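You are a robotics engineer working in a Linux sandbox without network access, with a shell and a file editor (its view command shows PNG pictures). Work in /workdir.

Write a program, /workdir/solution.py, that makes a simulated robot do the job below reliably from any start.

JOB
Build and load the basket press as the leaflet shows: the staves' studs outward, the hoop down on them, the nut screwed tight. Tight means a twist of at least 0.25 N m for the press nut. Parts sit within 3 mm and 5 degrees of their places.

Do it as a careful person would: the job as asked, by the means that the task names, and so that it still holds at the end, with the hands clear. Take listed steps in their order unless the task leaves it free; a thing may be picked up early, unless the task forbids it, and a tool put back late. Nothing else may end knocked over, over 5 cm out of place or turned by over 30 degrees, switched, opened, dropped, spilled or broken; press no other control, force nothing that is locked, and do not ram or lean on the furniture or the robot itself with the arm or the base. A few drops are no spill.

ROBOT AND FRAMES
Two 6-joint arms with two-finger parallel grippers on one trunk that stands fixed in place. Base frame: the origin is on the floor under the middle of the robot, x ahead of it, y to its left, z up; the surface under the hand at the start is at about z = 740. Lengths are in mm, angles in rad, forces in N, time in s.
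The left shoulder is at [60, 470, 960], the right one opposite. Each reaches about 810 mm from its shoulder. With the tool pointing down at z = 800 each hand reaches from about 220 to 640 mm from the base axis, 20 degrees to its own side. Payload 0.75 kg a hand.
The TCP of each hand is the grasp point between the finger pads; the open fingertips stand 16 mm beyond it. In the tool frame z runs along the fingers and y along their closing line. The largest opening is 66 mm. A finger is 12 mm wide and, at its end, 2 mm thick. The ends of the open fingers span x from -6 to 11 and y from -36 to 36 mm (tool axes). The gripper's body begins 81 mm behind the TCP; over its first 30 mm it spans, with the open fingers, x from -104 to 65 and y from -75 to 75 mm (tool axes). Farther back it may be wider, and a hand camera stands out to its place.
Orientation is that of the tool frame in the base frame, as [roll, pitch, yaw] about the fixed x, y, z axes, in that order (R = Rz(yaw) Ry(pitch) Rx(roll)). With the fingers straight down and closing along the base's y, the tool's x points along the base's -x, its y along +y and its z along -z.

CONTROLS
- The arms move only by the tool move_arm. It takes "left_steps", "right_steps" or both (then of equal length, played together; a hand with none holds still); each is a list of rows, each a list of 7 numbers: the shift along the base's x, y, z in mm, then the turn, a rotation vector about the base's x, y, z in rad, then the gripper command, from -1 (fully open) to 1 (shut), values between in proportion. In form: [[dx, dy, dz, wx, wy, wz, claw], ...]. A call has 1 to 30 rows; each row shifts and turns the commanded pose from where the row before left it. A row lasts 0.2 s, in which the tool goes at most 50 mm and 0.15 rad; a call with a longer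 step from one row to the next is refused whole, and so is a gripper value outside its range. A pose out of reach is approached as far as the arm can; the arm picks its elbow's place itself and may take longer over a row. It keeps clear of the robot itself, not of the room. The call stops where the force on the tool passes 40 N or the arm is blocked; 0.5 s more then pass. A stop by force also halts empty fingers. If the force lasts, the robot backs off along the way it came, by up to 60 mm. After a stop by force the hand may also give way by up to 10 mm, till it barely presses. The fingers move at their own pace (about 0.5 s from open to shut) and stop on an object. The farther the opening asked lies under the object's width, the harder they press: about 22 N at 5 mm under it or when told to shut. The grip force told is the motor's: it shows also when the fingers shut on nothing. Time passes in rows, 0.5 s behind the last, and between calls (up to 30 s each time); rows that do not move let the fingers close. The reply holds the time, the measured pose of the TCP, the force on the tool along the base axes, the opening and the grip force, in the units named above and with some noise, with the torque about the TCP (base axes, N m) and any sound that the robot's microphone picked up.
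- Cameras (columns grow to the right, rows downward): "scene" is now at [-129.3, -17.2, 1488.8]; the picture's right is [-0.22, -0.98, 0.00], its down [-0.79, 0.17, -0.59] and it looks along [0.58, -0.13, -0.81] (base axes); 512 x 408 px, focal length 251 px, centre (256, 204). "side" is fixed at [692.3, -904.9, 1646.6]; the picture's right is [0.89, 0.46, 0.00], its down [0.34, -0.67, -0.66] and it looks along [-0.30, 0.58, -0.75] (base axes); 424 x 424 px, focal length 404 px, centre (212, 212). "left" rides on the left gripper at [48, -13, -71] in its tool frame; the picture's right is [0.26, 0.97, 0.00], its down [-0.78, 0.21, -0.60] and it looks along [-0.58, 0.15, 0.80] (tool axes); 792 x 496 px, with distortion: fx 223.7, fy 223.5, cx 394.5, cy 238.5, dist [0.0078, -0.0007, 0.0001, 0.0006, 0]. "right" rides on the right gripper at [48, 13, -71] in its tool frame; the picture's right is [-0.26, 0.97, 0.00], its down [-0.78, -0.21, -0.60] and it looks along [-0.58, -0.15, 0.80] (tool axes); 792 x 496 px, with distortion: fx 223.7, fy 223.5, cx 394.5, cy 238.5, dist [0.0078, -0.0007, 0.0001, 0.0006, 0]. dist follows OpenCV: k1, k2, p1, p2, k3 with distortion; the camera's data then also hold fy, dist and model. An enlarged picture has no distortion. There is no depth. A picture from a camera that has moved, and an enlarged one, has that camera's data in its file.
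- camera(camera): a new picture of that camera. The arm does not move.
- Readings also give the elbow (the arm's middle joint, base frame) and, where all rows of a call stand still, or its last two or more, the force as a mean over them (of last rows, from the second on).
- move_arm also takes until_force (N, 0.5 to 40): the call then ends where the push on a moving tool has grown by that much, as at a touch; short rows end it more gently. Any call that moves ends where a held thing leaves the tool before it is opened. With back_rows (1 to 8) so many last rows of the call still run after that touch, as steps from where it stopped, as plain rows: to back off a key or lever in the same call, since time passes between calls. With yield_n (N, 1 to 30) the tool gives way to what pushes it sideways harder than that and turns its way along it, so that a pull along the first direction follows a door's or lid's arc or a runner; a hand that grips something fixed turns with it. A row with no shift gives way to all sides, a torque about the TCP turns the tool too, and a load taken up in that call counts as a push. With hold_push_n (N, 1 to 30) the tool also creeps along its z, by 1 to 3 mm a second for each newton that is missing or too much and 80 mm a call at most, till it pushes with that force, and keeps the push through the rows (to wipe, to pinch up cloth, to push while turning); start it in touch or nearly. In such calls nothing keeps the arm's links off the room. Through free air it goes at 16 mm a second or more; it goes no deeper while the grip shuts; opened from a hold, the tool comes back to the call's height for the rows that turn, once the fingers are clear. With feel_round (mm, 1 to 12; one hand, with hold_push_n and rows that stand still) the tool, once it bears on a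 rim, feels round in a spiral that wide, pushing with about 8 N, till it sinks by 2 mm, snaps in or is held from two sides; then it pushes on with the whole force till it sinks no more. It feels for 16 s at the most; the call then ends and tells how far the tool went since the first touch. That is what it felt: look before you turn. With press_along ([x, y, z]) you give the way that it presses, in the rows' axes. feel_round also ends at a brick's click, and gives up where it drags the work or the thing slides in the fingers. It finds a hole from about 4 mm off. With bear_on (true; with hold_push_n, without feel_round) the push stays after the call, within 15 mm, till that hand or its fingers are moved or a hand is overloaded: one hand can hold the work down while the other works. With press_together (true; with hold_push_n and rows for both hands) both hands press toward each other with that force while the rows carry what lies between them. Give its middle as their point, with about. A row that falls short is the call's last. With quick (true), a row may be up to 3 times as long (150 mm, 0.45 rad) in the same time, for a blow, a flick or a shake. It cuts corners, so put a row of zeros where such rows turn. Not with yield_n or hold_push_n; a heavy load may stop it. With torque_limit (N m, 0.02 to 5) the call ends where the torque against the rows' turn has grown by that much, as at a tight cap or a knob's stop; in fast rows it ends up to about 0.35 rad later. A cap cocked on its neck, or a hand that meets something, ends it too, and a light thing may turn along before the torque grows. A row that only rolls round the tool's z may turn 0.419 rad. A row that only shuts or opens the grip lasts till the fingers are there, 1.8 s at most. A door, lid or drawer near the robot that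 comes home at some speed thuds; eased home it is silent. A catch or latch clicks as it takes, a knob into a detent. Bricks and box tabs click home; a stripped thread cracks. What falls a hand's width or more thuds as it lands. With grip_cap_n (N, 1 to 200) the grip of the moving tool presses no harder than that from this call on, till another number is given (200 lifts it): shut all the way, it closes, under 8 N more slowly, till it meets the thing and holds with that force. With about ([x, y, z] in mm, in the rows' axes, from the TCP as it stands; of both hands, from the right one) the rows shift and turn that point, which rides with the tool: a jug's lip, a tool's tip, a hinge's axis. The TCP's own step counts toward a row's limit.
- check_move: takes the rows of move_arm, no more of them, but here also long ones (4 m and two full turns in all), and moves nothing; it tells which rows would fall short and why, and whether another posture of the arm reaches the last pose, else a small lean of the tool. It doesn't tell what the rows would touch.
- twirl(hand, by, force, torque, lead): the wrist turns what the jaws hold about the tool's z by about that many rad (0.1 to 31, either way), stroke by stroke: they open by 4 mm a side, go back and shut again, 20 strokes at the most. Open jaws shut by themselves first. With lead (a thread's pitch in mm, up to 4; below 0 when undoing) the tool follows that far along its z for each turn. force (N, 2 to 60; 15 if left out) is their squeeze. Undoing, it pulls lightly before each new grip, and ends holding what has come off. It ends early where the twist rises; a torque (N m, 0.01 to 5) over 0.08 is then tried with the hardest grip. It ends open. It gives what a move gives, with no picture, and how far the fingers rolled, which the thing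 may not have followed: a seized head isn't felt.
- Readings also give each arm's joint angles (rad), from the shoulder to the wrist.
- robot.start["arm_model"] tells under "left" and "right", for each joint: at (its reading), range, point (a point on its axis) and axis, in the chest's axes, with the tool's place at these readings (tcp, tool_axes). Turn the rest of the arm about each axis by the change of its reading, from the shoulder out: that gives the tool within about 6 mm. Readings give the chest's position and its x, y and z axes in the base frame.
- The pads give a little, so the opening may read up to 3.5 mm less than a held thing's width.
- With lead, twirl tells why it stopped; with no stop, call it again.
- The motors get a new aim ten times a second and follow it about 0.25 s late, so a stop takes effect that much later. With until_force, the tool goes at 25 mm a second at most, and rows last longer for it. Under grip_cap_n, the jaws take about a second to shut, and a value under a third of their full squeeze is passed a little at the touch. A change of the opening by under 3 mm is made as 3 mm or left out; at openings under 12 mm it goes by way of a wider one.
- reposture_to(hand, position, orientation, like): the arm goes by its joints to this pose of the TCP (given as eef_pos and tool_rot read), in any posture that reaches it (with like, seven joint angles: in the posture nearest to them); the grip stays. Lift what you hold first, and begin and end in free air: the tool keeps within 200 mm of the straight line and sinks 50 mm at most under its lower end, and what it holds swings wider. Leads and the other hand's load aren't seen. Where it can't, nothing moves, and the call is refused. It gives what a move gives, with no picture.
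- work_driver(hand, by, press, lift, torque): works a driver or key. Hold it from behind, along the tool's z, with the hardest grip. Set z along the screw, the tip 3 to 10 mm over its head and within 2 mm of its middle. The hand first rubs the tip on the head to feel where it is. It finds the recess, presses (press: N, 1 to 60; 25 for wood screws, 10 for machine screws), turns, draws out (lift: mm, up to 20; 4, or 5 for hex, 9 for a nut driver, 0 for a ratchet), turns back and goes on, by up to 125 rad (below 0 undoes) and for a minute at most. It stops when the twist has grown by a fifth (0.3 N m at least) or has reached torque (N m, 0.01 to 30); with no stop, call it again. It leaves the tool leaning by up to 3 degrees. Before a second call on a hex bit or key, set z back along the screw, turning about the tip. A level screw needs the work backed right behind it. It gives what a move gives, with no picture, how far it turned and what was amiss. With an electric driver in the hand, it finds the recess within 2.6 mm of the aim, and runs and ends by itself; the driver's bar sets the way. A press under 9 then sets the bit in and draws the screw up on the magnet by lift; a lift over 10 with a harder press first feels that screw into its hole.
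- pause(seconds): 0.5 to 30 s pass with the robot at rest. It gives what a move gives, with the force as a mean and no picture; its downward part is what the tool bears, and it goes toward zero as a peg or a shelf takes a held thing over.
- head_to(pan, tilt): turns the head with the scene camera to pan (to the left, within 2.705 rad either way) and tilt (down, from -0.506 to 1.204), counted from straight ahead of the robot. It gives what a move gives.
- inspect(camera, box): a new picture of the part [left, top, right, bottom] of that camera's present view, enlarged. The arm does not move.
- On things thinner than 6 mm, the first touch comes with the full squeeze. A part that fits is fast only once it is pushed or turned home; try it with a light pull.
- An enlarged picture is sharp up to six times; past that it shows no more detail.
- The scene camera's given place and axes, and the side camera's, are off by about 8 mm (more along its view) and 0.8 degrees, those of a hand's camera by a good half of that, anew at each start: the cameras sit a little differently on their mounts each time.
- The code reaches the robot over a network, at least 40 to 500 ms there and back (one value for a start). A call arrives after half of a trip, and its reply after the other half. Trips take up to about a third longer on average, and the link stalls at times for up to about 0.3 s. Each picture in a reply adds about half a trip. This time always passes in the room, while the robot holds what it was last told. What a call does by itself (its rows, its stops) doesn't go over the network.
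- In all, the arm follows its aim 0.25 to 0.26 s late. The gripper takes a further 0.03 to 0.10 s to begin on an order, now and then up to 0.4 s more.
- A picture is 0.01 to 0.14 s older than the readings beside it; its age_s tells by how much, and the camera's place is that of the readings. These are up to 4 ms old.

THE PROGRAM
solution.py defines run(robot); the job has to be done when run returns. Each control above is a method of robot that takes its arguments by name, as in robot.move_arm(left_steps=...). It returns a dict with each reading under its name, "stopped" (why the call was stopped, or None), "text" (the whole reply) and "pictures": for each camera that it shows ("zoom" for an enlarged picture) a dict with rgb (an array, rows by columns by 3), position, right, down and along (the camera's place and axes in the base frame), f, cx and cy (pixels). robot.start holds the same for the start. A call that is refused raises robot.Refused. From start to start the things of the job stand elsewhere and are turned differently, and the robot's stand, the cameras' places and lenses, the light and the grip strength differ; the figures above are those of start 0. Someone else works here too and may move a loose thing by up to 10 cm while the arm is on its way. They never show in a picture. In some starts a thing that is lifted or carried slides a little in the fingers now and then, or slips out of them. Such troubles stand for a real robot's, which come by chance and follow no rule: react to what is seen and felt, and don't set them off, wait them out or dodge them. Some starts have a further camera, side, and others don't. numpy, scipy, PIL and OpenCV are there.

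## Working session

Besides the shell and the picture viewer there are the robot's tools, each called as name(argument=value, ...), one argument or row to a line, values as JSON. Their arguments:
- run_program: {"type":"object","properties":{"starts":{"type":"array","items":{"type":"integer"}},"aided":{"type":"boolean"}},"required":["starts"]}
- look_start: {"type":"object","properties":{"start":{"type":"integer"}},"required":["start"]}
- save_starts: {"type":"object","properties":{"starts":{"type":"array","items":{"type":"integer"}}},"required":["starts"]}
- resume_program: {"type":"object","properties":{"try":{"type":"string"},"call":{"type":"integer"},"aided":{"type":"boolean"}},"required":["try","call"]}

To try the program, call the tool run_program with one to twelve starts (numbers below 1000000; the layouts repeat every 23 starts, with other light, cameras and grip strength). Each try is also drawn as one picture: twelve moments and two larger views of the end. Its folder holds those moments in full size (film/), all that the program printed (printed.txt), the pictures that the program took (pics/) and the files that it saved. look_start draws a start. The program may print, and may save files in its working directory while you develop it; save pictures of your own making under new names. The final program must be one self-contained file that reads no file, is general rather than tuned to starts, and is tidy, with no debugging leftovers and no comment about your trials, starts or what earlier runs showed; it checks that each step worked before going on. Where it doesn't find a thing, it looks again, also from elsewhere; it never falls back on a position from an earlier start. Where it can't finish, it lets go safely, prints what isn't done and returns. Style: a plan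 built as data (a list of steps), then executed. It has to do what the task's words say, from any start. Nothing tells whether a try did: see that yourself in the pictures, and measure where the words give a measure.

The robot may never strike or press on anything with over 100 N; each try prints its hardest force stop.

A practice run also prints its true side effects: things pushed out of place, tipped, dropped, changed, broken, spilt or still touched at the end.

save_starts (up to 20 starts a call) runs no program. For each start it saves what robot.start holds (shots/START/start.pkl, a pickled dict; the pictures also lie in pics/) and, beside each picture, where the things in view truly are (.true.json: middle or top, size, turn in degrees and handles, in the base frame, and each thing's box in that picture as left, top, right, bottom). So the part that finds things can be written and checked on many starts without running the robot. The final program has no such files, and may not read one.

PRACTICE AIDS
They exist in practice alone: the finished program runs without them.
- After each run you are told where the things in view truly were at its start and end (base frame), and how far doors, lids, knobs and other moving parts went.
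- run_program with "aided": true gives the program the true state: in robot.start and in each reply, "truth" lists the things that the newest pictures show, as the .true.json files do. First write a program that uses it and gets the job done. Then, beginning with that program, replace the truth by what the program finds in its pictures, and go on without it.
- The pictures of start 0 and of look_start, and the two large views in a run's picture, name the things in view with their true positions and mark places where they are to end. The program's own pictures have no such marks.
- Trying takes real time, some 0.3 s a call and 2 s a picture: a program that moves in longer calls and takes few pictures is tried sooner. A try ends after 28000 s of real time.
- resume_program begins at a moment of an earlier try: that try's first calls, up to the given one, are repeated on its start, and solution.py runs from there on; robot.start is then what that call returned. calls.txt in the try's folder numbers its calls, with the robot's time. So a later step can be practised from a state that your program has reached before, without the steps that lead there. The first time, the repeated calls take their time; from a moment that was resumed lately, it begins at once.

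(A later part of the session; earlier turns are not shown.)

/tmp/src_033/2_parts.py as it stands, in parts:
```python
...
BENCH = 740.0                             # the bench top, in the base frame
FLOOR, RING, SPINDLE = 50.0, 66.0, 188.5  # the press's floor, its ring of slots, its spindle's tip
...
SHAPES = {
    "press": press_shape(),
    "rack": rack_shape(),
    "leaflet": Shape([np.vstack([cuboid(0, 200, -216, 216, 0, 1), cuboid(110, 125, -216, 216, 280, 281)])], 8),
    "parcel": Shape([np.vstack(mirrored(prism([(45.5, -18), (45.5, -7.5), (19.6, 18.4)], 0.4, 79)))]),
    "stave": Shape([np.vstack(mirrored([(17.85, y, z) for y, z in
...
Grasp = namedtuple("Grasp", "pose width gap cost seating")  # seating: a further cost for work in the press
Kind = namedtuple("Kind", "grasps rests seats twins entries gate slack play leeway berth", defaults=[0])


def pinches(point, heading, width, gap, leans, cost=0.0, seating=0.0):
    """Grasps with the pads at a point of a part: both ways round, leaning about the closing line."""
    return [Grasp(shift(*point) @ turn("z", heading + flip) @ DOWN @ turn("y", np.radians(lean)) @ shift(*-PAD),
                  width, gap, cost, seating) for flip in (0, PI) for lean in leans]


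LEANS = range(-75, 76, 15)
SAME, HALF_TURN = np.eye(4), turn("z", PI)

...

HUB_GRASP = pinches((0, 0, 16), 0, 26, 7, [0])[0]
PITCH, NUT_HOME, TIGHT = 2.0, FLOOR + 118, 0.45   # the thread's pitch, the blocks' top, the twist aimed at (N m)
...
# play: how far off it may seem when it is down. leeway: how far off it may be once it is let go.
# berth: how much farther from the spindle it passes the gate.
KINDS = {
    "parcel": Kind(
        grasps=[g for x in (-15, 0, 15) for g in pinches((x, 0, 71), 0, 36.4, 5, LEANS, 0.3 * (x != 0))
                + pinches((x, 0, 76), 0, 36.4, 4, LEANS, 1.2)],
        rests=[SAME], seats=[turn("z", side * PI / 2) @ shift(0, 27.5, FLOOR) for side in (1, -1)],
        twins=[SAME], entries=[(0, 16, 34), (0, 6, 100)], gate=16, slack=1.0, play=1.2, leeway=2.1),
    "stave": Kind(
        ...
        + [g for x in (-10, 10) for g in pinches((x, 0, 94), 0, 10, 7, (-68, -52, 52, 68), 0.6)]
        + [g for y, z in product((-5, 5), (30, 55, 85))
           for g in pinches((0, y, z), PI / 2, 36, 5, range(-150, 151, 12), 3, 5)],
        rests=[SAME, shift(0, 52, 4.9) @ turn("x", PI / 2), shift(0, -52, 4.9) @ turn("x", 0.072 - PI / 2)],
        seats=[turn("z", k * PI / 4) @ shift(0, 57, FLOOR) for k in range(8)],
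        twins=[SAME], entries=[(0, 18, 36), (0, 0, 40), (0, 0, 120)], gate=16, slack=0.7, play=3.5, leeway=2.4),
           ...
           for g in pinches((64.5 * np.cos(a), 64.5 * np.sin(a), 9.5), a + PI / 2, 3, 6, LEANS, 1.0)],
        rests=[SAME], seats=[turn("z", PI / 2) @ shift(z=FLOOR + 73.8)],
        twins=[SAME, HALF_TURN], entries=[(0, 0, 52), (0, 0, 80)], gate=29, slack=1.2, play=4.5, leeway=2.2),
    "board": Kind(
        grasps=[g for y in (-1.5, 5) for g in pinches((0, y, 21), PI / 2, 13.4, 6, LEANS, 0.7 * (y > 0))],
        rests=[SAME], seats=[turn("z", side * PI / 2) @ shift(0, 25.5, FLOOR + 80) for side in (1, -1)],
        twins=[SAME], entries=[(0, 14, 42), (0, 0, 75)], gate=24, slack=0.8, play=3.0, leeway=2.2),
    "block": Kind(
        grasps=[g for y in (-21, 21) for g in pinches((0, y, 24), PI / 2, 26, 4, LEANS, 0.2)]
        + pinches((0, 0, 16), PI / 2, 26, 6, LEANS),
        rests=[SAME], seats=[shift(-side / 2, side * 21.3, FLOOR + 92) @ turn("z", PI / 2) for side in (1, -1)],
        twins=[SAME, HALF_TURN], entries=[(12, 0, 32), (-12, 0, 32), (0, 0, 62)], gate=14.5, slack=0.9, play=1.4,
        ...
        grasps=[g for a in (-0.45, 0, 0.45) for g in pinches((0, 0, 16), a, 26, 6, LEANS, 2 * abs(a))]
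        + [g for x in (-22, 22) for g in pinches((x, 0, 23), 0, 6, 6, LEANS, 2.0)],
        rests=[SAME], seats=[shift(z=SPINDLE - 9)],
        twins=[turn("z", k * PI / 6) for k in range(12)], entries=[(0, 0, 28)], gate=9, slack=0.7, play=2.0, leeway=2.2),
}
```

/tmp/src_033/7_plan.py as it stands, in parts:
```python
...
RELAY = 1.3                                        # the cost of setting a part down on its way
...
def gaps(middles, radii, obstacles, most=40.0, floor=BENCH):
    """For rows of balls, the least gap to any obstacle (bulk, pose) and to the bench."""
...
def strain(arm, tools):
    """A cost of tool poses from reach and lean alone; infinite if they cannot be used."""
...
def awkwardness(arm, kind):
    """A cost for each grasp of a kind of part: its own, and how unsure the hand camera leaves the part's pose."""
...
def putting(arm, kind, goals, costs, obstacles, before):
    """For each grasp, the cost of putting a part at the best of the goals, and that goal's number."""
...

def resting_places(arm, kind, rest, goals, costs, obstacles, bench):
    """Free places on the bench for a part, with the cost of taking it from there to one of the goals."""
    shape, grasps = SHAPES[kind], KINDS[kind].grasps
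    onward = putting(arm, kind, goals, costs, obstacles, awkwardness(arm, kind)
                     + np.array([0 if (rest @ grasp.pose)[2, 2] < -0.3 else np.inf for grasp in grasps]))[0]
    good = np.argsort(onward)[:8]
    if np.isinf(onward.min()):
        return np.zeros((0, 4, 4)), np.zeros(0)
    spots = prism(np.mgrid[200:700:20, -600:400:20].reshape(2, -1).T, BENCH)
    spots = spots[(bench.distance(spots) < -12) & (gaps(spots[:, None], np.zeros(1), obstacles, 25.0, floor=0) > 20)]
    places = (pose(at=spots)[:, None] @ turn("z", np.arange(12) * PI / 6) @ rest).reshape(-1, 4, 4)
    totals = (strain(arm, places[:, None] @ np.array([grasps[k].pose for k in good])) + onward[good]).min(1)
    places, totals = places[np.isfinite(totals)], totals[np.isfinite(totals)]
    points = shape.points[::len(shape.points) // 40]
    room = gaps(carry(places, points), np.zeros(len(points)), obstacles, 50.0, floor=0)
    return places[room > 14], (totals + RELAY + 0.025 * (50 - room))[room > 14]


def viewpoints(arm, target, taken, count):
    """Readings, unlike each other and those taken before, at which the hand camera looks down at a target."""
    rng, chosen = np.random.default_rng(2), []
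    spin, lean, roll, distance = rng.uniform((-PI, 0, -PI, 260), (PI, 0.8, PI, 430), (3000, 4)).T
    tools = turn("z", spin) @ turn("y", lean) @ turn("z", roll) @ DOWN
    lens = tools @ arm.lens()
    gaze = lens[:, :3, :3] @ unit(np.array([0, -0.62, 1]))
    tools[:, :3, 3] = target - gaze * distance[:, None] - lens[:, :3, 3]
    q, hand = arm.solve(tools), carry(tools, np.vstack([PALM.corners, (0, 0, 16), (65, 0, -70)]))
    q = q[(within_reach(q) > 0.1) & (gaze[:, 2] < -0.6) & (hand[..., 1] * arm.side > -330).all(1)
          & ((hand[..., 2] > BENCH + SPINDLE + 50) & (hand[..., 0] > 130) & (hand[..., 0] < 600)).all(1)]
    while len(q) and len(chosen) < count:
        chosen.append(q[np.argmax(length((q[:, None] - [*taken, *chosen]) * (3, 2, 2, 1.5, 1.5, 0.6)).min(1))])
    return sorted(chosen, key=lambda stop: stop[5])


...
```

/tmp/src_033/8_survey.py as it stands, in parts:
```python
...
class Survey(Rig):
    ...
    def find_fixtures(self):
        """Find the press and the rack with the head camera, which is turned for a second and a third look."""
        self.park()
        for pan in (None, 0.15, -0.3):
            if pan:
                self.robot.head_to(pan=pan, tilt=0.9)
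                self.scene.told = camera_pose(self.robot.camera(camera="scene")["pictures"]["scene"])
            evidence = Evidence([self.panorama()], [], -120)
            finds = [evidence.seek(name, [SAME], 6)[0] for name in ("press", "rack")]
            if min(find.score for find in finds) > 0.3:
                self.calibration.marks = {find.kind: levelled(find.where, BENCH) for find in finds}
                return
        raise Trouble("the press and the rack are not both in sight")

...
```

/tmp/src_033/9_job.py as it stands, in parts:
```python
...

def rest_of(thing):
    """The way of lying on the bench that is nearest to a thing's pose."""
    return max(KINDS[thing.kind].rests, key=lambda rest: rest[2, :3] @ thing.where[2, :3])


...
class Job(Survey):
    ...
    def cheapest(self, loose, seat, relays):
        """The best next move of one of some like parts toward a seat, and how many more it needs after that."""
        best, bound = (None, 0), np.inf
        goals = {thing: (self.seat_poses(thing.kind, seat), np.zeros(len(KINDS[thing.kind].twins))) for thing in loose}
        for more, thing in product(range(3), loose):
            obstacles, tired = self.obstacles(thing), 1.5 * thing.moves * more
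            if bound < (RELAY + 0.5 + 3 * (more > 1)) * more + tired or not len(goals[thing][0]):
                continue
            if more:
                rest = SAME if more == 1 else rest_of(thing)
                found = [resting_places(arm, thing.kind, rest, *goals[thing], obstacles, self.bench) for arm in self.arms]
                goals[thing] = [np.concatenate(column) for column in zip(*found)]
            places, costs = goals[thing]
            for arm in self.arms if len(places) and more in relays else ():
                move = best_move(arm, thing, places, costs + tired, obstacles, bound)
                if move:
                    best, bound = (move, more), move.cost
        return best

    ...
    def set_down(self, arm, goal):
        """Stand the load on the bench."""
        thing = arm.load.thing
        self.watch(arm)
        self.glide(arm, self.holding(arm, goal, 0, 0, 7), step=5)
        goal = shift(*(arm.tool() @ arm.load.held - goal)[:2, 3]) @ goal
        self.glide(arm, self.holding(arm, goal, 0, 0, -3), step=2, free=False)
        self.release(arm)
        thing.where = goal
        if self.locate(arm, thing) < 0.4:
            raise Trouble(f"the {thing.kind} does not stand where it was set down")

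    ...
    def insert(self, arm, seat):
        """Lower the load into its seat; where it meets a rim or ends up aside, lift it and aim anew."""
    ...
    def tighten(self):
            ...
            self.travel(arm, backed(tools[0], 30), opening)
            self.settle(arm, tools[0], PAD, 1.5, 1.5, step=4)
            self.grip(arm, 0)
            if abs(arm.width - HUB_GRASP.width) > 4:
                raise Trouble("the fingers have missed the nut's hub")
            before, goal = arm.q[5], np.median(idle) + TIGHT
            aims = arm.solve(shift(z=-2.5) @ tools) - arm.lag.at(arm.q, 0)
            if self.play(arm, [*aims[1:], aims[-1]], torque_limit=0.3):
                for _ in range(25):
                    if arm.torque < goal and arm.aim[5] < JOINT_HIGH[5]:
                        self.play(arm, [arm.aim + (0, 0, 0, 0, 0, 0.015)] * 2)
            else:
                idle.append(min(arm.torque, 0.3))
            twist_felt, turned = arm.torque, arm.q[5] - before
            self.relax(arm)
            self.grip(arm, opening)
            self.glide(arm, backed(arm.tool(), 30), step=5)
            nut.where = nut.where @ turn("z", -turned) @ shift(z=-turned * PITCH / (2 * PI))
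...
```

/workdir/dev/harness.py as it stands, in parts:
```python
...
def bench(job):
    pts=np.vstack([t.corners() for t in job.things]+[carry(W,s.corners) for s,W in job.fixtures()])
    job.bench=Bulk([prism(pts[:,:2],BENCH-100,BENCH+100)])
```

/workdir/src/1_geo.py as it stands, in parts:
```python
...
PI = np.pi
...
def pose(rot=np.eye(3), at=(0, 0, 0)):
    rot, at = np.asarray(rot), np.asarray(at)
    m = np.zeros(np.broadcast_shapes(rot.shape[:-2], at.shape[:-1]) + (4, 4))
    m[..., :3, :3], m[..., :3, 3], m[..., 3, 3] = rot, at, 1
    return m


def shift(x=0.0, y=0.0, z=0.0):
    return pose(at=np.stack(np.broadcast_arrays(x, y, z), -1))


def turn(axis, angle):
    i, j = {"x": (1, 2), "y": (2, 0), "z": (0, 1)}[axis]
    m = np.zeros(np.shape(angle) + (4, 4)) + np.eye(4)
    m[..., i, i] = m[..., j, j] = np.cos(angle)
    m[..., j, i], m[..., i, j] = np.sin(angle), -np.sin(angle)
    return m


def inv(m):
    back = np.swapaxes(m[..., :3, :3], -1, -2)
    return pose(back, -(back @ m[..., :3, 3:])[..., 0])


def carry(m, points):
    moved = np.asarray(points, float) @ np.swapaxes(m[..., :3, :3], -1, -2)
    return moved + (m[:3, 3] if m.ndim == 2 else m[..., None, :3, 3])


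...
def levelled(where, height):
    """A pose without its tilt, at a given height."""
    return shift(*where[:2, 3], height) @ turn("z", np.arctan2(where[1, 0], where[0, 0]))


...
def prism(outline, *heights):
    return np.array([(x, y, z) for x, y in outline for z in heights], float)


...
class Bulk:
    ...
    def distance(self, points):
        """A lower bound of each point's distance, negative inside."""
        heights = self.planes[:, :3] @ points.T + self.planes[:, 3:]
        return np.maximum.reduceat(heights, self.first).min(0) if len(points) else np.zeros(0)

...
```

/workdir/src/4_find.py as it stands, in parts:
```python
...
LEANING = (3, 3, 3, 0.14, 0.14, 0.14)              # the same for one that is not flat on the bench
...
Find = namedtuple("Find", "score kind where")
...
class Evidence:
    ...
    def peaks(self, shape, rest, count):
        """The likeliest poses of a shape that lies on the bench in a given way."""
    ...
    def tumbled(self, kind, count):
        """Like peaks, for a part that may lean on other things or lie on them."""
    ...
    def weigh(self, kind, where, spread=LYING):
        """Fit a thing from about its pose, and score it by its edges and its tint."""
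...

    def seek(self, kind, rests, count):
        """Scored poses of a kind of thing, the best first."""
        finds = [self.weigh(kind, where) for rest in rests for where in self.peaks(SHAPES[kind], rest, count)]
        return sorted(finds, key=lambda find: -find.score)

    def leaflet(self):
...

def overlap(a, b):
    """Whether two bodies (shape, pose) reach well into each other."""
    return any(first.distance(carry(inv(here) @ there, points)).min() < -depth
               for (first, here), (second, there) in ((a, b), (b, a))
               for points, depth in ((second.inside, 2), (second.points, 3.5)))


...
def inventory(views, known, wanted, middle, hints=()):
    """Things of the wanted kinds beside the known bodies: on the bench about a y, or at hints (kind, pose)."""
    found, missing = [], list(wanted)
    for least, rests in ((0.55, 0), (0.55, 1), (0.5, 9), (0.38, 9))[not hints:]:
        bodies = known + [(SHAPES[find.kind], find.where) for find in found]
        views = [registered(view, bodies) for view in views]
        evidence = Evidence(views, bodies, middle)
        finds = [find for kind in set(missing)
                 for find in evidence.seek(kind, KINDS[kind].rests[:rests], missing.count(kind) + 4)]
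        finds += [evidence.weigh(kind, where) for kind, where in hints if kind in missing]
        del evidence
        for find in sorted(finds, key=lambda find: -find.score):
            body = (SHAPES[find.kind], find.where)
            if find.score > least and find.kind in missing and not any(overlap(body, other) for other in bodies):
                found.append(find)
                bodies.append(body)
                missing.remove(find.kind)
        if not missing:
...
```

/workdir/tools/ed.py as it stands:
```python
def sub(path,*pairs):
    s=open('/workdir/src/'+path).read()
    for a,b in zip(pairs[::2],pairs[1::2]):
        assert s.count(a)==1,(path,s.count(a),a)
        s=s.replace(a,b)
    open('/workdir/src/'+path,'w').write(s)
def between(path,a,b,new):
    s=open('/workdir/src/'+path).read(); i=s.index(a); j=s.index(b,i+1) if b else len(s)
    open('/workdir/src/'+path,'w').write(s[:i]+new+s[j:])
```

```bash
cd /workdir && cat tools/feas.py && python3 - <<'E'
import sys; sys.path.insert(0,'tools')
from ed import *
sub('2_parts.py',
'''Kind = namedtuple("Kind", "grasps rests seats twins entries gate slack play leeway berth", defaults=[0])
''','''Kind = namedtuple("Kind", "grasps rests seats twins entries gate slack play leeway ends tips berth", defaults=[1, [], 0])
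''',
'''LEANS = range(-75, 76, 15)
''','''def lying(kind, *turns):
    """Poses in which a part touches the bench once it is spun and then tilted by so many degrees."""
    shape = SHAPES[kind]
    poses = [turn("x", tilt) @ turn("z", spin) @ shift(*-shape.middle) for spin, tilt in np.radians(turns)]
    return [shift(z=-carry(where, shape.corners)[:, 2].min()) @ where for where in poses]


LEANS = range(-75, 76, 15)
''',
'''# berth: how much farther from the spindle it passes the gate.
''','''# ends: at how many turns about its own y it looks alike. tips: poses from which it settles upright.
# berth: how much farther from the spindle it passes the gate.
''',
'''        rests=[SAME], seats=[turn("z", side * PI / 2) @ shift(0, 27.5, FLOOR) for side in (1, -1)],
''','''        rests=[SAME, *lying("parcel", (0, 90), (0, -90))], ends=2,
        seats=[turn("z", side * PI / 2) @ shift(0, 27.5, FLOOR) for side in (1, -1)],
''',
'''        + [g for y, z in product((-5, 5), (30, 55, 85))
''','''        + pinches((0, 0, 50), 0, 10, 7, (-110, -90, -70, 70, 90, 110), 3, 5)
        + [g for y, z in product((-5, 5), (30, 55, 85))
''',
'''        rests=[SAME, shift(0, 52, 4.9) @ turn("x", PI / 2), shift(0, -52, 4.9) @ turn("x", 0.072 - PI / 2)],
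''','''        rests=[SAME, *lying("stave", (0, 90), (0, -85.9), (90, 90), (-90, 90))], ends=2,
''',
'''        rests=[SAME], seats=[turn("z", PI / 2) @ shift(z=FLOOR + 73.8)],
''','''        rests=[SAME], ends=2, seats=[turn("z", PI / 2) @ shift(z=FLOOR + 73.8)],
''',
'''LEANS, 0.7 * (y > 0))],
        rests=[SAME], seats=''','''LEANS, 0.7 * (y > 0))]
        + [g for x in (-14, 14) for g in pinches((x, 0, 6), 0, 49.7, 5, (-150, -125, -115, 115, 125, 150, 180), 3, 9)],
        rests=[SAME, *lying("board", (0, 90), (0, 180))], tips=lying("board", (90, 55), (-90, 55)),
        seats=''',
'''        rests=[SAME], seats=[shift(-side / 2,''','''        rests=[SAME, *lying("block", (0, 90), (0, -90))], ends=4,
        seats=[shift(-side / 2,''',
'''LEANS, 2.0)],
        rests=[SAME], seats=''','''LEANS, 2.0)]
        + pinches((0, 0, 17), PI / 2, 59, 3.5, range(-168, 181, 12), 3, 9),
        rests=[SAME, *lying("nut", (0, 124), (0, -124), (0, 180))], tips=lying("nut", (0, 35), (0, -35)),
        seats=''',
'HUB_GRASP = pinches((0, 0, 16), 0, 26, 7, [0])[0]','HUB_GRASP = pinches((0, 0, 16), -0.4, 26, 7, [0])[0]  # askew, so that the wings stop a slip')
sub('4_find.py',
'''    def seek(self, kind, rests, count):
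        """Scored poses of a kind of thing, the best first."""
        finds = [self.weigh(kind, where) for rest in rests for where in self.peaks(SHAPES[kind], rest, count)]
        return sorted(finds, key=lambda find: -find.score)
''','''    def seek(self, kind, count, anyhow=False):
        """Scored poses of a kind of thing that stands upright or lies anyhow, the best first."""
        finds = [self.weigh(kind, where) for rest in (KINDS[kind].rests if anyhow else [SAME])
                 for where in self.peaks(SHAPES[kind], rest, count)]
        for where in self.tumbled(kind, 4 * count) if anyhow else ():
            find = self.weigh(kind, where, LEANING)
            finds.append(Find(0.93 * find.score, kind, right_way_up(kind, find.where)))
        return sorted(finds, key=lambda find: -find.score)
''',
'''def overlap(a, b):''','''def right_way_up(kind, where):
    """The most upright of the poses in which a part looks as it does in this one."""
    middle, ends = shift(*SHAPES[kind].middle), KINDS[kind].ends
    poses = where @ middle @ turn("y", np.arange(ends) * 2 * PI / ends) @ inv(middle)
    return poses[np.argmax(poses[:, 2, 2])]


def overlap(a, b):''',
'''    for least, rests in ((0.55, 0), (0.55, 1), (0.5, 9), (0.38, 9))[not hints:]:
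''','''    for least, search in ((0.55, None), (0.55, "upright"), (0.5, "anyhow"), (0.37, "anyhow"))[not hints:]:
''',
'''        finds = [find for kind in set(missing)
                 for find in evidence.seek(kind, KINDS[kind].rests[:rests], missing.count(kind) + 4)]
''','''        finds = [find for kind in set(missing) if search
                 for find in evidence.seek(kind, missing.count(kind) + 4, search == "anyhow")]
''')
sub('8_survey.py','evidence.seek(name, [SAME], 6)[0]','evidence.seek(name, 6)[0]')
sub('9_job.py',
'''def rest_of(thing):
    """The way of lying on the bench that is nearest to a thing's pose."""
    return max(KINDS[thing.kind].rests, key=lambda rest: rest[2, :3] @ thing.where[2, :3])
''','''def rest_of(kind, where):
    """The way of lying on the bench that is nearest to a part's pose."""
    return max(KINDS[kind].rests, key=lambda rest: rest[2, :3] @ where[2, :3])


def stages(thing, more):
    """How a part may be set down when it is to get to its seat in so many more moves."""
    kind, now = KINDS[thing.kind], rest_of(thing.kind, thing.where)
    if more == 1:
        return [SAME] + kind.tips * (now is not SAME)
    return [now] + [rest for rest in kind.rests[1:] if rest[2, 2] > now[2, 2] + 0.3]
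''',
'''                rest = SAME if more == 1 else rest_of(thing)
                found = [resting_places(arm, thing.kind, rest, *goals[thing], obstacles, self.bench) for arm in self.arms]
''','''                found = [resting_places(arm, thing.kind, stage, *goals[thing], obstacles, self.bench)
                         for arm in self.arms for stage in stages(thing, more)]
''',
'''        thing.where = goal
        if self.locate''','''        rest = rest_of(thing.kind, goal)
        thing.where = levelled(goal @ inv(rest), BENCH) @ rest
        if self.locate''',
"                for _ in range(25):\n","                for _ in range(45):\n")
between('7_plan.py','def resting_places(','def viewpoints(','''def rest_of(kind, where):
    """The way of lying on the bench that is nearest to a part's pose."""
    return max(KINDS[kind].rests, key=lambda rest: rest[2, :3] @ where[2, :3])


def resting_places(arm, kind, stage, goals, costs, obstacles, bench):
    """Free places to set a part down in a given way, with the cost of taking it on to one of the goals."""
    shape, grasps, rest = SHAPES[kind], KINDS[kind].grasps, rest_of(kind, stage)
    onward = putting(arm, kind, goals, costs, obstacles, awkwardness(arm, kind)
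                     + np.array([0 if (rest @ grasp.pose)[2, 2] < -0.3 else np.inf for grasp in grasps]))[0]
    good = np.argsort(onward)[:8]
    if np.isinf(onward.min()):
        return np.zeros((0, 4, 4)), np.zeros(0)
    spots = prism(np.mgrid[200:700:20, -600:400:20].reshape(2, -1).T, BENCH)
    spots = spots[(bench.distance(spots) < -12) & (gaps(spots[:, None], np.zeros(1), obstacles, 25.0, floor=0) > 20)]
    places = (pose(at=spots)[:, None] @ turn("z", np.arange(12) * PI / 6) @ stage).reshape(-1, 4, 4)
    settled = places @ inv(stage) @ levelled(stage @ inv(rest), 0) @ rest
    totals = (strain(arm, settled[:, None] @ np.array([grasps[k].pose for k in good])) + onward[good]).min(1)
    places, settled, totals = (values[np.isfinite(totals)] for values in (places, settled, totals))
    points = shape.points[::len(shape.points) // 40]
    room = gaps(carry(settled, points), np.zeros(len(points)), obstacles, 50.0, floor=0)
    return places[room > 14], (totals + RELAY * (1 + (stage is not rest)) + 0.025 * (50 - room))[room > 14]


''')
sub('9_job.py','''def rest_of(kind, where):
    """The way of lying on the bench that is nearest to a part's pose."""
    return max(KINDS[kind].rests, key=lambda rest: rest[2, :3] @ where[2, :3])


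''','')
E
tools/build.sh; python3 -c "import core"; grep -n "seek(" tools/*.py dev/*.py | head
```

```text
import sys,time
sys.path.insert(0,'/workdir/dev')
from harness import *
class Fake:
    def __init__(s,d): s.start=d
def rough_press(d):
    p=d['pictures']['scene']; im=p['rgb'].astype(float)
    g=(im[...,1]>1.15*im[...,0])&(im[...,1]>1.08*im[...,2])&(im[...,1]>15)
    v,u=np.nonzero(g)
    ray=p['along']+np.outer((u+.5-p['cx'])/p['f'],p['right'])+np.outer((v+.5-p['cy'])/p['f'],p['down'])
    P=p['position']+ray*((790-p['position'][2])/ray[:,2])[:,None]
    P=P[(P[:,0]>200)&(P[:,0]<680)&(abs(P[:,1])<600)]
    c=np.median(P,0)
    for _ in range(5): c=P[np.linalg.norm(P-c,axis=1)<100].mean(0)
    return c
def desc(m):
    g=KINDS[m.thing.kind].grasps[m.grasp]; T=m.goal@g.pose; S=m.thing.where@g.pose
    return f"{m.thing.kind[:2]}{m.arm.name[0].upper()}{g.width:.0f}/{np.degrees(np.arccos(-S[2,2]*.99999)):.0f}/{np.degrees(np.arccos(-T[2,2]*.99999)):.0f}:{m.cost:.1f}"+('~%.2f,%d'%tuple(m.swivel) if m.swivel[0] else '')
if __name__=='__main__':
  for s in map(int,sys.argv[1:]):
    d=pickle.load(open(f'/workdir/shots/{s}/start.pkl','rb')); job=Job(Fake(d)); t0=time.time()
    if not cached(job,d):
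        c=rough_press(d); P=shift(c[0],c[1],BENCH)
        job.calibration.marks={'press':P,'rack':P@shift(50,280)@turn('z',PI/2)}
    job.things=truth_things(s); bench(job); job.scenery=[(SHAPES['leaflet'],shift(job.press[0,3]+275,job.press[1,3]-20,BENCH))]
    out=[]
    rng=np.random.default_rng(s+int(os.environ.get('SEED',0)))
    for a in job.arms: a.error=rng.normal(size=len(a.spread))*a.spread*0.8
    for t in job.things:
        if t.kind!="parcel" and job.shut_off(t):
            m,_=job.choose([t],0,(1,2)); out.append('F:'+(desc(m) if m else '!!'))
            if m: t.where=m.goal; t.moves+=1
    for kind in('parcel','stave','hoop','board','block','nut'):
        for seat in job.open_seats(kind):
            for i in range(4):
                m,more=job.choose([t for t in job.things if t.kind==kind and t.seat is None],seat); direct=not more
                if not m:
                    out.append('!!'+kind); t=[t for t in job.things if t.kind==kind and t.seat is None][0]; t.seat=seat; t.where=job.press@KINDS[kind].seats[seat]; break
                if m.cost>(4 if more else 2.2) or m.swivel[0] or (kind=='stave' and KINDS[kind].grasps[m.grasp].width>20): out.append(desc(m)+'>'*more)
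                m.thing.where=m.goal
                if direct: m.thing.seat=seat; break
                m.thing.moves+=1
    print(s,job.press[:2,3].round(),round(length(job.press[:2,3]-(60,-470))),f'{time.time()-t0:.0f}s',' '.join(out),flush=True)
tools/det.py:20:        F=ev.seek(kind,[SAME],yaws,12 if kind=='leaflet' else 4); print(kind,[(round(float(f.score),2),*f.where[:2,3].round().astype(int).tolist(),round(np.degrees(np.arctan2(f.where[1,0],f.where[0,0])))) for f in F[:3]],round(time.time()-t0,1))
tools/det.py:24:        F=ev.seek(kind,KINDS[kind].rests[:2],np.arange(0,2*PI,PI/18),n+5)
dev/core_028.py:564:    def seek(self, kind, rests, count):
dev/core_028.py:637:                 for find in evidence.seek(kind, KINDS[kind].rests[:rests], missing.count(kind) + 4)]
dev/core_028.py:1351:            finds = [evidence.seek(name, [SAME], 6)[0] for name in ("press", "rack")]
dev/core_baseline.py:564:    def seek(self, kind, rests, count):
dev/core_baseline.py:637:                 for find in evidence.seek(kind, KINDS[kind].rests[:rests], missing.count(kind) + 4)]
dev/core_baseline.py:1351:            finds = [evidence.seek(name, [SAME], 6)[0] for name in ("press", "rack")]
```

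```bash
cd /workdir && ls && wc -l src/*.py core.py solution.py
```

```text
__pycache__
core.py
dev
pics
runs
shots
solution.py
src
start0
tools
v
   175 src/1_geo.py
   136 src/2_parts.py
   180 src/3_views.py
   234 src/4_find.py
   250 src/5_arms.py
   118 src/6_rig.py
   268 src/7_plan.py
   133 src/8_survey.py
   372 src/9_job.py
  1866 core.py
  1789 solution.py
  5521 total
```

```bash
cd /workdir && cat src/1_geo.py src/2_parts.py
```

```text
"""Build and load the basket press with two arms, guided by edge models of its parts."""
from collections import namedtuple
from copy import copy
from functools import lru_cache
from itertools import cycle, product

import cv2
import numpy as np
from scipy.optimize import least_squares
from scipy.spatial import ConvexHull
from scipy.spatial.transform import Rotation

cv2.setNumThreads(1)
PI = np.pi


# ---------------------------------------------------------------- poses (4 x 4, mm and rad)

def pose(rot=np.eye(3), at=(0, 0, 0)):
    rot, at = np.asarray(rot), np.asarray(at)
    m = np.zeros(np.broadcast_shapes(rot.shape[:-2], at.shape[:-1]) + (4, 4))
    m[..., :3, :3], m[..., :3, 3], m[..., 3, 3] = rot, at, 1
    return m


def shift(x=0.0, y=0.0, z=0.0):
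    return pose(at=np.stack(np.broadcast_arrays(x, y, z), -1))


def turn(axis, angle):
    i, j = {"x": (1, 2), "y": (2, 0), "z": (0, 1)}[axis]
    m = np.zeros(np.shape(angle) + (4, 4)) + np.eye(4)
    m[..., i, i] = m[..., j, j] = np.cos(angle)
    m[..., j, i], m[..., i, j] = np.sin(angle), -np.sin(angle)
    return m


def inv(m):
    back = np.swapaxes(m[..., :3, :3], -1, -2)
    return pose(back, -(back @ m[..., :3, 3:])[..., 0])


def carry(m, points):
    moved = np.asarray(points, float) @ np.swapaxes(m[..., :3, :3], -1, -2)
    return moved + (m[:3, 3] if m.ndim == 2 else m[..., None, :3, 3])


def twist(six):
    """The pose that shifts by the first three numbers and turns by the last three."""
    six = np.array(six, float)
    return pose(Rotation.from_rotvec(six[..., 3:]).as_matrix(), six[..., :3])


def untwist(m):
    return np.concatenate([m[..., :3, 3], Rotation.from_matrix(m[..., :3, :3]).as_rotvec()], -1)


def levelled(where, height):
    """A pose without its tilt, at a given height."""
    return shift(*where[:2, 3], height) @ turn("z", np.arctan2(where[1, 0], where[0, 0]))


def beside(where, offset):
    """A pose moved by an offset along its own heading, across it, and straight up."""
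    return shift(*levelled(where, 0)[:3, :3] @ offset) @ where


def length(v):
    return np.linalg.norm(v, axis=-1)


def unit(v):
    return v / np.maximum(length(v), 1e-9)[..., None]


# ---------------------------------------------------------------- solid models

def prism(outline, *heights):
    return np.array([(x, y, z) for x, y in outline for z in heights], float)


def cuboid(x0, x1, y0, y1, z0, z1):
    return prism([(x0, y0), (x1, y0), (x1, y1), (x0, y1)], z0, z1)


def lathe(*profile, sides=24):
    """The convex solid through circles of the given (radius, height)."""
    a = (np.arange(sides) + 0.5) * 2 * PI / sides
    return np.vstack([prism(r * np.c_[np.cos(a), np.sin(a)], z) for r, z in profile])


def around(solid, count):
    return [carry(turn("z", 2 * PI * k / count), solid) for k in range(count)]


def ring(*profile, sides):
    """A many-sided ring with a convex section of (apothem, height) points."""
    return around([(r, s * r * np.tan(PI / sides), z) for r, z in profile for s in (-1, 1)], sides)


def wall(inner, outer, z0, z1, sides):
    return ring((inner, z0), (outer, z0), (outer, z1), (inner, z1), sides=sides)


def mirrored(solid):
    return [np.array(solid, float), np.array(solid) * (-1.0, 1, 1)]


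class Bulk:
    """A union of convex solids."""

    def __init__(self, solids):
        self.solids = list(solids)
        planes = [np.unique(ConvexHull(solid).equations.round(6), axis=0) for solid in self.solids]
        self.planes = np.vstack(planes)
        self.first = np.cumsum([0] + [len(p) for p in planes[:-1]])
        self.corners = np.vstack(self.solids)
        self.low, self.high = self.corners.min(0), self.corners.max(0)
        self.middle = (self.low + self.high) / 2
        self.radius = length(self.corners - self.middle).max()

    def distance(self, points):
        """A lower bound of each point's distance, negative inside."""
        heights = self.planes[:, :3] @ points.T + self.planes[:, 3:]
        return np.maximum.reduceat(heights, self.first).min(0) if len(points) else np.zeros(0)

    def hides(self, eye, points, grow=-0.15):
        """Which of the points this bulk, grown by some mm, hides from the eye."""
        rays = points - eye
        near = length(np.cross(rays, self.middle - eye)) < (self.radius + 5) * length(rays)
        hidden = np.zeros(len(points), bool)
        if near.any():
            height = (self.planes[:, :3] @ eye + self.planes[:, 3] - grow)[:, None]
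            slope = self.planes[:, :3] @ rays[near].T + 1e-12
            cut = -height / slope
            enter = np.maximum.reduceat(np.where(slope < 0, cut, 0), self.first)
            leave = np.minimum.reduceat(np.where(slope > 0, cut, 1), self.first)
            hidden[near] = (enter < np.minimum(leave, 1)).any(0)
        return hidden


class Shape(Bulk):
    """A bulk with points along the edges that a camera can see, and a plainer bulk to keep clear of."""

    def __init__(self, solids, step=2.0, plain=None):
        super().__init__(solids)
        self.bulk = Bulk(plain) if plain else self
        rng, rows = np.random.default_rng(0), []
        volumes = np.array([ConvexHull(solid).volume for solid in self.solids])
        self.inside = np.array([rng.dirichlet(np.full(len(self.solids[k]), 0.5)) @ self.solids[k]
                                for k in rng.choice(len(volumes), 60, p=volumes / volumes.sum())])
        for solid in self.solids:
            hull = ConvexHull(solid)
            for i, k in np.ndindex(hull.neighbors.shape):
                j = hull.neighbors[i, k]
                n1, n2 = hull.equations[[i, j], :3]
                if j > i and n1 @ n2 < 0.9999:
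                    a, b = solid[np.delete(hull.simplices[i], k)]
                    count = max(1, round(length(b - a) / step))
                    rows += [(a + (b - a) * (s + 0.5) / count, unit(b - a), n1, n2) for s in range(count)]
        points, along, n1, n2 = np.array(rows).transpose(1, 0, 2)
        filled = np.mean([self.distance(points + 0.3 * (np.cos(a) * n1 + np.sin(a) * np.cross(along, n1))) < 0
                          for a in (np.arange(72) + 0.5) * PI / 36], axis=0)
        crease = np.abs(filled - 0.5) > 0.06
        keep = (filled < 0.9) & (crease | ((filled < 0.49) & ((n1 * n2).sum(1) > 0.8)))
        self.points, self.along, self.n1, self.n2, self.crease = (a[keep] for a in (points, along, n1, n2, crease))

    def edges(self, eye):
        """The numbers of the edge points that are in sight of the eye."""
        rays = eye - self.points
        outline = (self.n1 * rays).sum(1) * (self.n2 * rays).sum(1) < 0
        index = np.flatnonzero(self.crease | outline)
        return index[~self.hides(eye, self.points[index])]


# ---------------------------------------------------------------- the things of the job

BENCH = 740.0                             # the bench top, in the base frame
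FLOOR, RING, SPINDLE = 50.0, 66.0, 188.5  # the press's floor, its ring of slots, its spindle's tip
LEAFLET_LEAN = 0.4


def press_shape():
    gusset = prism([(51.6, 18.4), (62.3, 18.4), (62.3, 25.8), (51.6, 21.37)], FLOOR, RING)
    gusset = np.vstack([gusset, carry(turn("z", PI / 4), gusset * (1, -1, 1))])
    feet = around(cuboid(80.5, 117.3, -11.9, 11.9, 0, 6.5), 3)
    return Shape(wall(48.7, 51.6, FLOOR, RING, 8) + wall(62.3, 66.8, FLOOR, RING, 8) + around(gusset, 8)
                 + ring((86.8, FLOOR), (93.2, FLOOR), (95.8, 64), (90.5, 64), sides=40)
                 + [lathe((93.48, FLOOR), (60, 38), sides=40), lathe((6.95, FLOOR), (6.95, 98.7)),
                    lathe((7.1, 98.7), (7.1, SPINDLE - 2), (5.1, SPINDLE)),
                    cuboid(-5.6, 5.6, -48.7, 48.7, FLOOR, 61.5)] + feet,
                 3, feet + [lathe((60, 0), (97, 45), (97, RING), sides=16), cuboid(-118, -90, -7, 7, 38, 56),
                            lathe((7.3, RING), (7.3, SPINDLE), sides=12)])


def rack_shape():
    xs = [-115] + [55 * k + s for k in (-1.5, -0.5, 0.5, 1.5) for s in (-19, 19)] + [115]
    bars = [cuboid(-115, 115, a, b, 0, 23.7) for a, b in ((-55, -36), (-24, 24), (36, 55))]
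    posts = [cuboid(a, b, y - 6, y + 6, 0, 23.7) for a, b in zip(xs[::2], xs[1::2]) for y in (-30, 30)]
    return Shape(bars + posts, 3, [cuboid(-115, 115, -55, 55, 0, 24)])


SHAPES = {
    "press": press_shape(),
    "rack": rack_shape(),
    "leaflet": Shape([np.vstack([cuboid(0, 200, -216, 216, 0, 1), cuboid(110, 125, -216, 216, 280, 281)])], 8),
    "parcel": Shape([np.vstack(mirrored(prism([(45.5, -18), (45.5, -7.5), (19.6, 18.4)], 0.4, 79)))]),
    "stave": Shape([np.vstack(mirrored([(17.85, y, z) for y, z in
                                        ((-4.9, 0), (4.9, 0), (4.9, 98.5), (2, 104), (-4.9, 104))])),
                    cuboid(-6.8, 6.8, 4.9, 9.8, 67.7, 73.6)]),
    "hoop": Shape(wall(63, 66.1, 0, 15.6, 8) + mirrored(cuboid(66.1, 91.8, -3, 3, 0, 15.6)), 3),
    "board": Shape(mirrored(prism([(8.4, -24.9), (50.4, -24.9), (50.4, -4.8), (20.8, 24.8), (8.4, 24.8)], 0, 11.8))
                   + [cuboid(-8.4, 8.4, -17.3, 24.8, 0, 11.8), cuboid(-6.7, 6.7, -9.4, 18, 11.8, 26.3)]),
    "block": Shape([cuboid(-12.9, 12.9, -33.8, 33.8, 0, 25.6)]),
    "nut": Shape([lathe((28.1, 0), (28.1, 3.7), sides=32), lathe((13.1, 3.7), (13.1, 24))]
                 + wall(7.1, 13, 24, 25.9, 24) + mirrored(cuboid(11.2, 29.5, -2.9, 2.9, 10.4, 30.8))),
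}

# How the two log tints (red over blue, green over both) of each thing differ from the bench's.
TINTS = {"press": (-0.4, 0.5), "rack": (-0.55, 0.0), "parcel": (0.24, 0.09),
         "stave": (0.38, 0.11), "hoop": (0.3, -0.45), "board": (0.2, 0.07), "block": (0.05, -0.13), "nut": (0.5, 0.3)}

DOWN = turn("y", PI)                      # the tool with its fingers straight down
PAD = np.array([4.0, 0.0, 9.0])           # the middle of the finger pads, in the tool frame

Grasp = namedtuple("Grasp", "pose width gap cost seating")  # seating: a further cost for work in the press
Kind = namedtuple("Kind", "grasps rests seats twins entries gate slack play leeway ends tips berth", defaults=[1, [], 0])


def pinches(point, heading, width, gap, leans, cost=0.0, seating=0.0):
    """Grasps with the pads at a point of a part: both ways round, leaning about the closing line."""
    return [Grasp(shift(*point) @ turn("z", heading + flip) @ DOWN @ turn("y", np.radians(lean)) @ shift(*-PAD),
                  width, gap, cost, seating) for flip in (0, PI) for lean in leans]


def lying(kind, *turns):
    """Poses in which a part touches the bench once it is spun and then tilted by so many degrees."""
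    shape = SHAPES[kind]
    poses = [turn("x", tilt) @ turn("z", spin) @ shift(*-shape.middle) for spin, tilt in np.radians(turns)]
    return [shift(z=-carry(where, shape.corners)[:, 2].min()) @ where for where in poses]


LEANS = range(-75, 76, 15)
SAME, HALF_TURN = np.eye(4), turn("z", PI)


def telltale(kind, count, turns):
    """The last solids of a shape, the rest of it, and turns of the part that only those solids tell apart."""
    solids = SHAPES[kind].solids
    return Shape(solids[-count:], 1.5), Bulk(solids[:-count]), np.array(turns)


TELLTALES = {"stave": telltale("stave", 1, [end @ side for end in (SAME, shift(z=104) @ DOWN) for side in (SAME, HALF_TURN)]),
             "press": telltale("press", 4, turn("z", np.arange(8) * PI / 4)),
             "hoop": telltale("hoop", 2, turn("z", np.arange(4) * PI / 4)),
             "nut": telltale("nut", 2, turn("z", np.arange(18) * PI / 18))}

HUB_GRASP = pinches((0, 0, 16), -0.4, 26, 7, [0])[0]  # askew, so that the wings stop a slip
PITCH, NUT_HOME, TIGHT = 2.0, FLOOR + 118, 0.45   # the thread's pitch, the blocks' top, the twist aimed at (N m)

# grasps: in the part's frame. rests: how it can lie on the bench. seats: its places in the press's frame.
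# twins: turns that make no difference there. entries: where it may hover before it goes in, from its seat.
# gate: the height over its seat at which it gets narrow. slack: how well it has to be centred there.
# play: how far off it may seem when it is down. leeway: how far off it may be once it is let go.
# ends: at how many turns about its own y it looks alike. tips: poses from which it settles upright.
# berth: how much farther from the spindle it passes the gate.
KINDS = {
    "parcel": Kind(
        grasps=[g for x in (-15, 0, 15) for g in pinches((x, 0, 71), 0, 36.4, 5, LEANS, 0.3 * (x != 0))
                + pinches((x, 0, 76), 0, 36.4, 4, LEANS, 1.2)],
        rests=[SAME, *lying("parcel", (0, 90), (0, -90))], ends=2,
        seats=[turn("z", side * PI / 2) @ shift(0, 27.5, FLOOR) for side in (1, -1)],
        twins=[SAME], entries=[(0, 16, 34), (0, 6, 100)], gate=16, slack=1.0, play=1.2, leeway=2.1),
    "stave": Kind(
        grasps=pinches((0, 0, 92), 0, 10, 7, LEANS) + pinches((0, 0, 91), PI / 2, 36, 5, LEANS, 2.5, 4)
        + [g for x in (-10, 10) for g in pinches((x, 0, 94), 0, 10, 7, (-68, -52, 52, 68), 0.6)]
        + pinches((0, 0, 50), 0, 10, 7, (-110, -90, -70, 70, 90, 110), 3, 5)
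        + [g for y, z in product((-5, 5), (30, 55, 85))
           for g in pinches((0, y, z), PI / 2, 36, 5, range(-150, 151, 12), 3, 5)],
        rests=[SAME, *lying("stave", (0, 90), (0, -85.9), (90, 90), (-90, 90))], ends=2,
        seats=[turn("z", k * PI / 4) @ shift(0, 57, FLOOR) for k in range(8)],
        twins=[SAME], entries=[(0, 18, 36), (0, 0, 40), (0, 0, 120)], gate=16, slack=0.7, play=3.5, leeway=2.4),
    "hoop": Kind(
        grasps=[g for x in (-77, 77) for g in pinches((x, 0, 9.5), 0, 6, 6, LEANS)]
        + [g for a in np.arange(8) * PI / 4 if abs(np.cos(a)) < 0.9
           for g in pinches((64.5 * np.cos(a), 64.5 * np.sin(a), 9.5), a + PI / 2, 3, 6, LEANS, 1.0)],
        rests=[SAME], ends=2, seats=[turn("z", PI / 2) @ shift(z=FLOOR + 73.8)],
        twins=[SAME, HALF_TURN], entries=[(0, 0, 52), (0, 0, 80)], gate=29, slack=1.2, play=4.5, leeway=2.2),
    "board": Kind(
        grasps=[g for y in (-1.5, 5) for g in pinches((0, y, 21), PI / 2, 13.4, 6, LEANS, 0.7 * (y > 0))]
        + [g for x in (-14, 14) for g in pinches((x, 0, 6), 0, 49.7, 5, (-150, -125, -115, 115, 125, 150, 180), 3, 9)],
        rests=[SAME, *lying("board", (0, 90), (0, 180))], tips=lying("board", (90, 55), (-90, 55)),
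        seats=[turn("z", side * PI / 2) @ shift(0, 25.5, FLOOR + 80) for side in (1, -1)],
        twins=[SAME], entries=[(0, 14, 42), (0, 0, 75)], gate=24, slack=0.8, play=3.0, leeway=2.2),
    "block": Kind(
        grasps=[g for y in (-21, 21) for g in pinches((0, y, 24), PI / 2, 26, 4, LEANS, 0.2)]
        + pinches((0, 0, 16), PI / 2, 26, 6, LEANS),
        rests=[SAME, *lying("block", (0, 90), (0, -90))], ends=4,
        seats=[shift(-side / 2, side * 21.3, FLOOR + 92) @ turn("z", PI / 2) for side in (1, -1)],
        twins=[SAME, HALF_TURN], entries=[(12, 0, 32), (-12, 0, 32), (0, 0, 62)], gate=14.5, slack=0.9, play=1.4,
        leeway=1.6, berth=1.5),
    "nut": Kind(
        grasps=[g for a in (-0.45, 0, 0.45) for g in pinches((0, 0, 16), a, 26, 6, LEANS, 2 * abs(a))]
        + [g for x in (-22, 22) for g in pinches((x, 0, 23), 0, 6, 6, LEANS, 2.0)]
        + pinches((0, 0, 17), PI / 2, 59, 3.5, range(-168, 181, 12), 3, 9),
        rests=[SAME, *lying("nut", (0, 124), (0, -124), (0, 180))], tips=lying("nut", (0, 35), (0, -35)),
        seats=[shift(z=SPINDLE - 9)],
        twins=[turn("z", k * PI / 6) for k in range(12)], entries=[(0, 0, 28)], gate=9, slack=0.7, play=2.0, leeway=2.2),
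}
```

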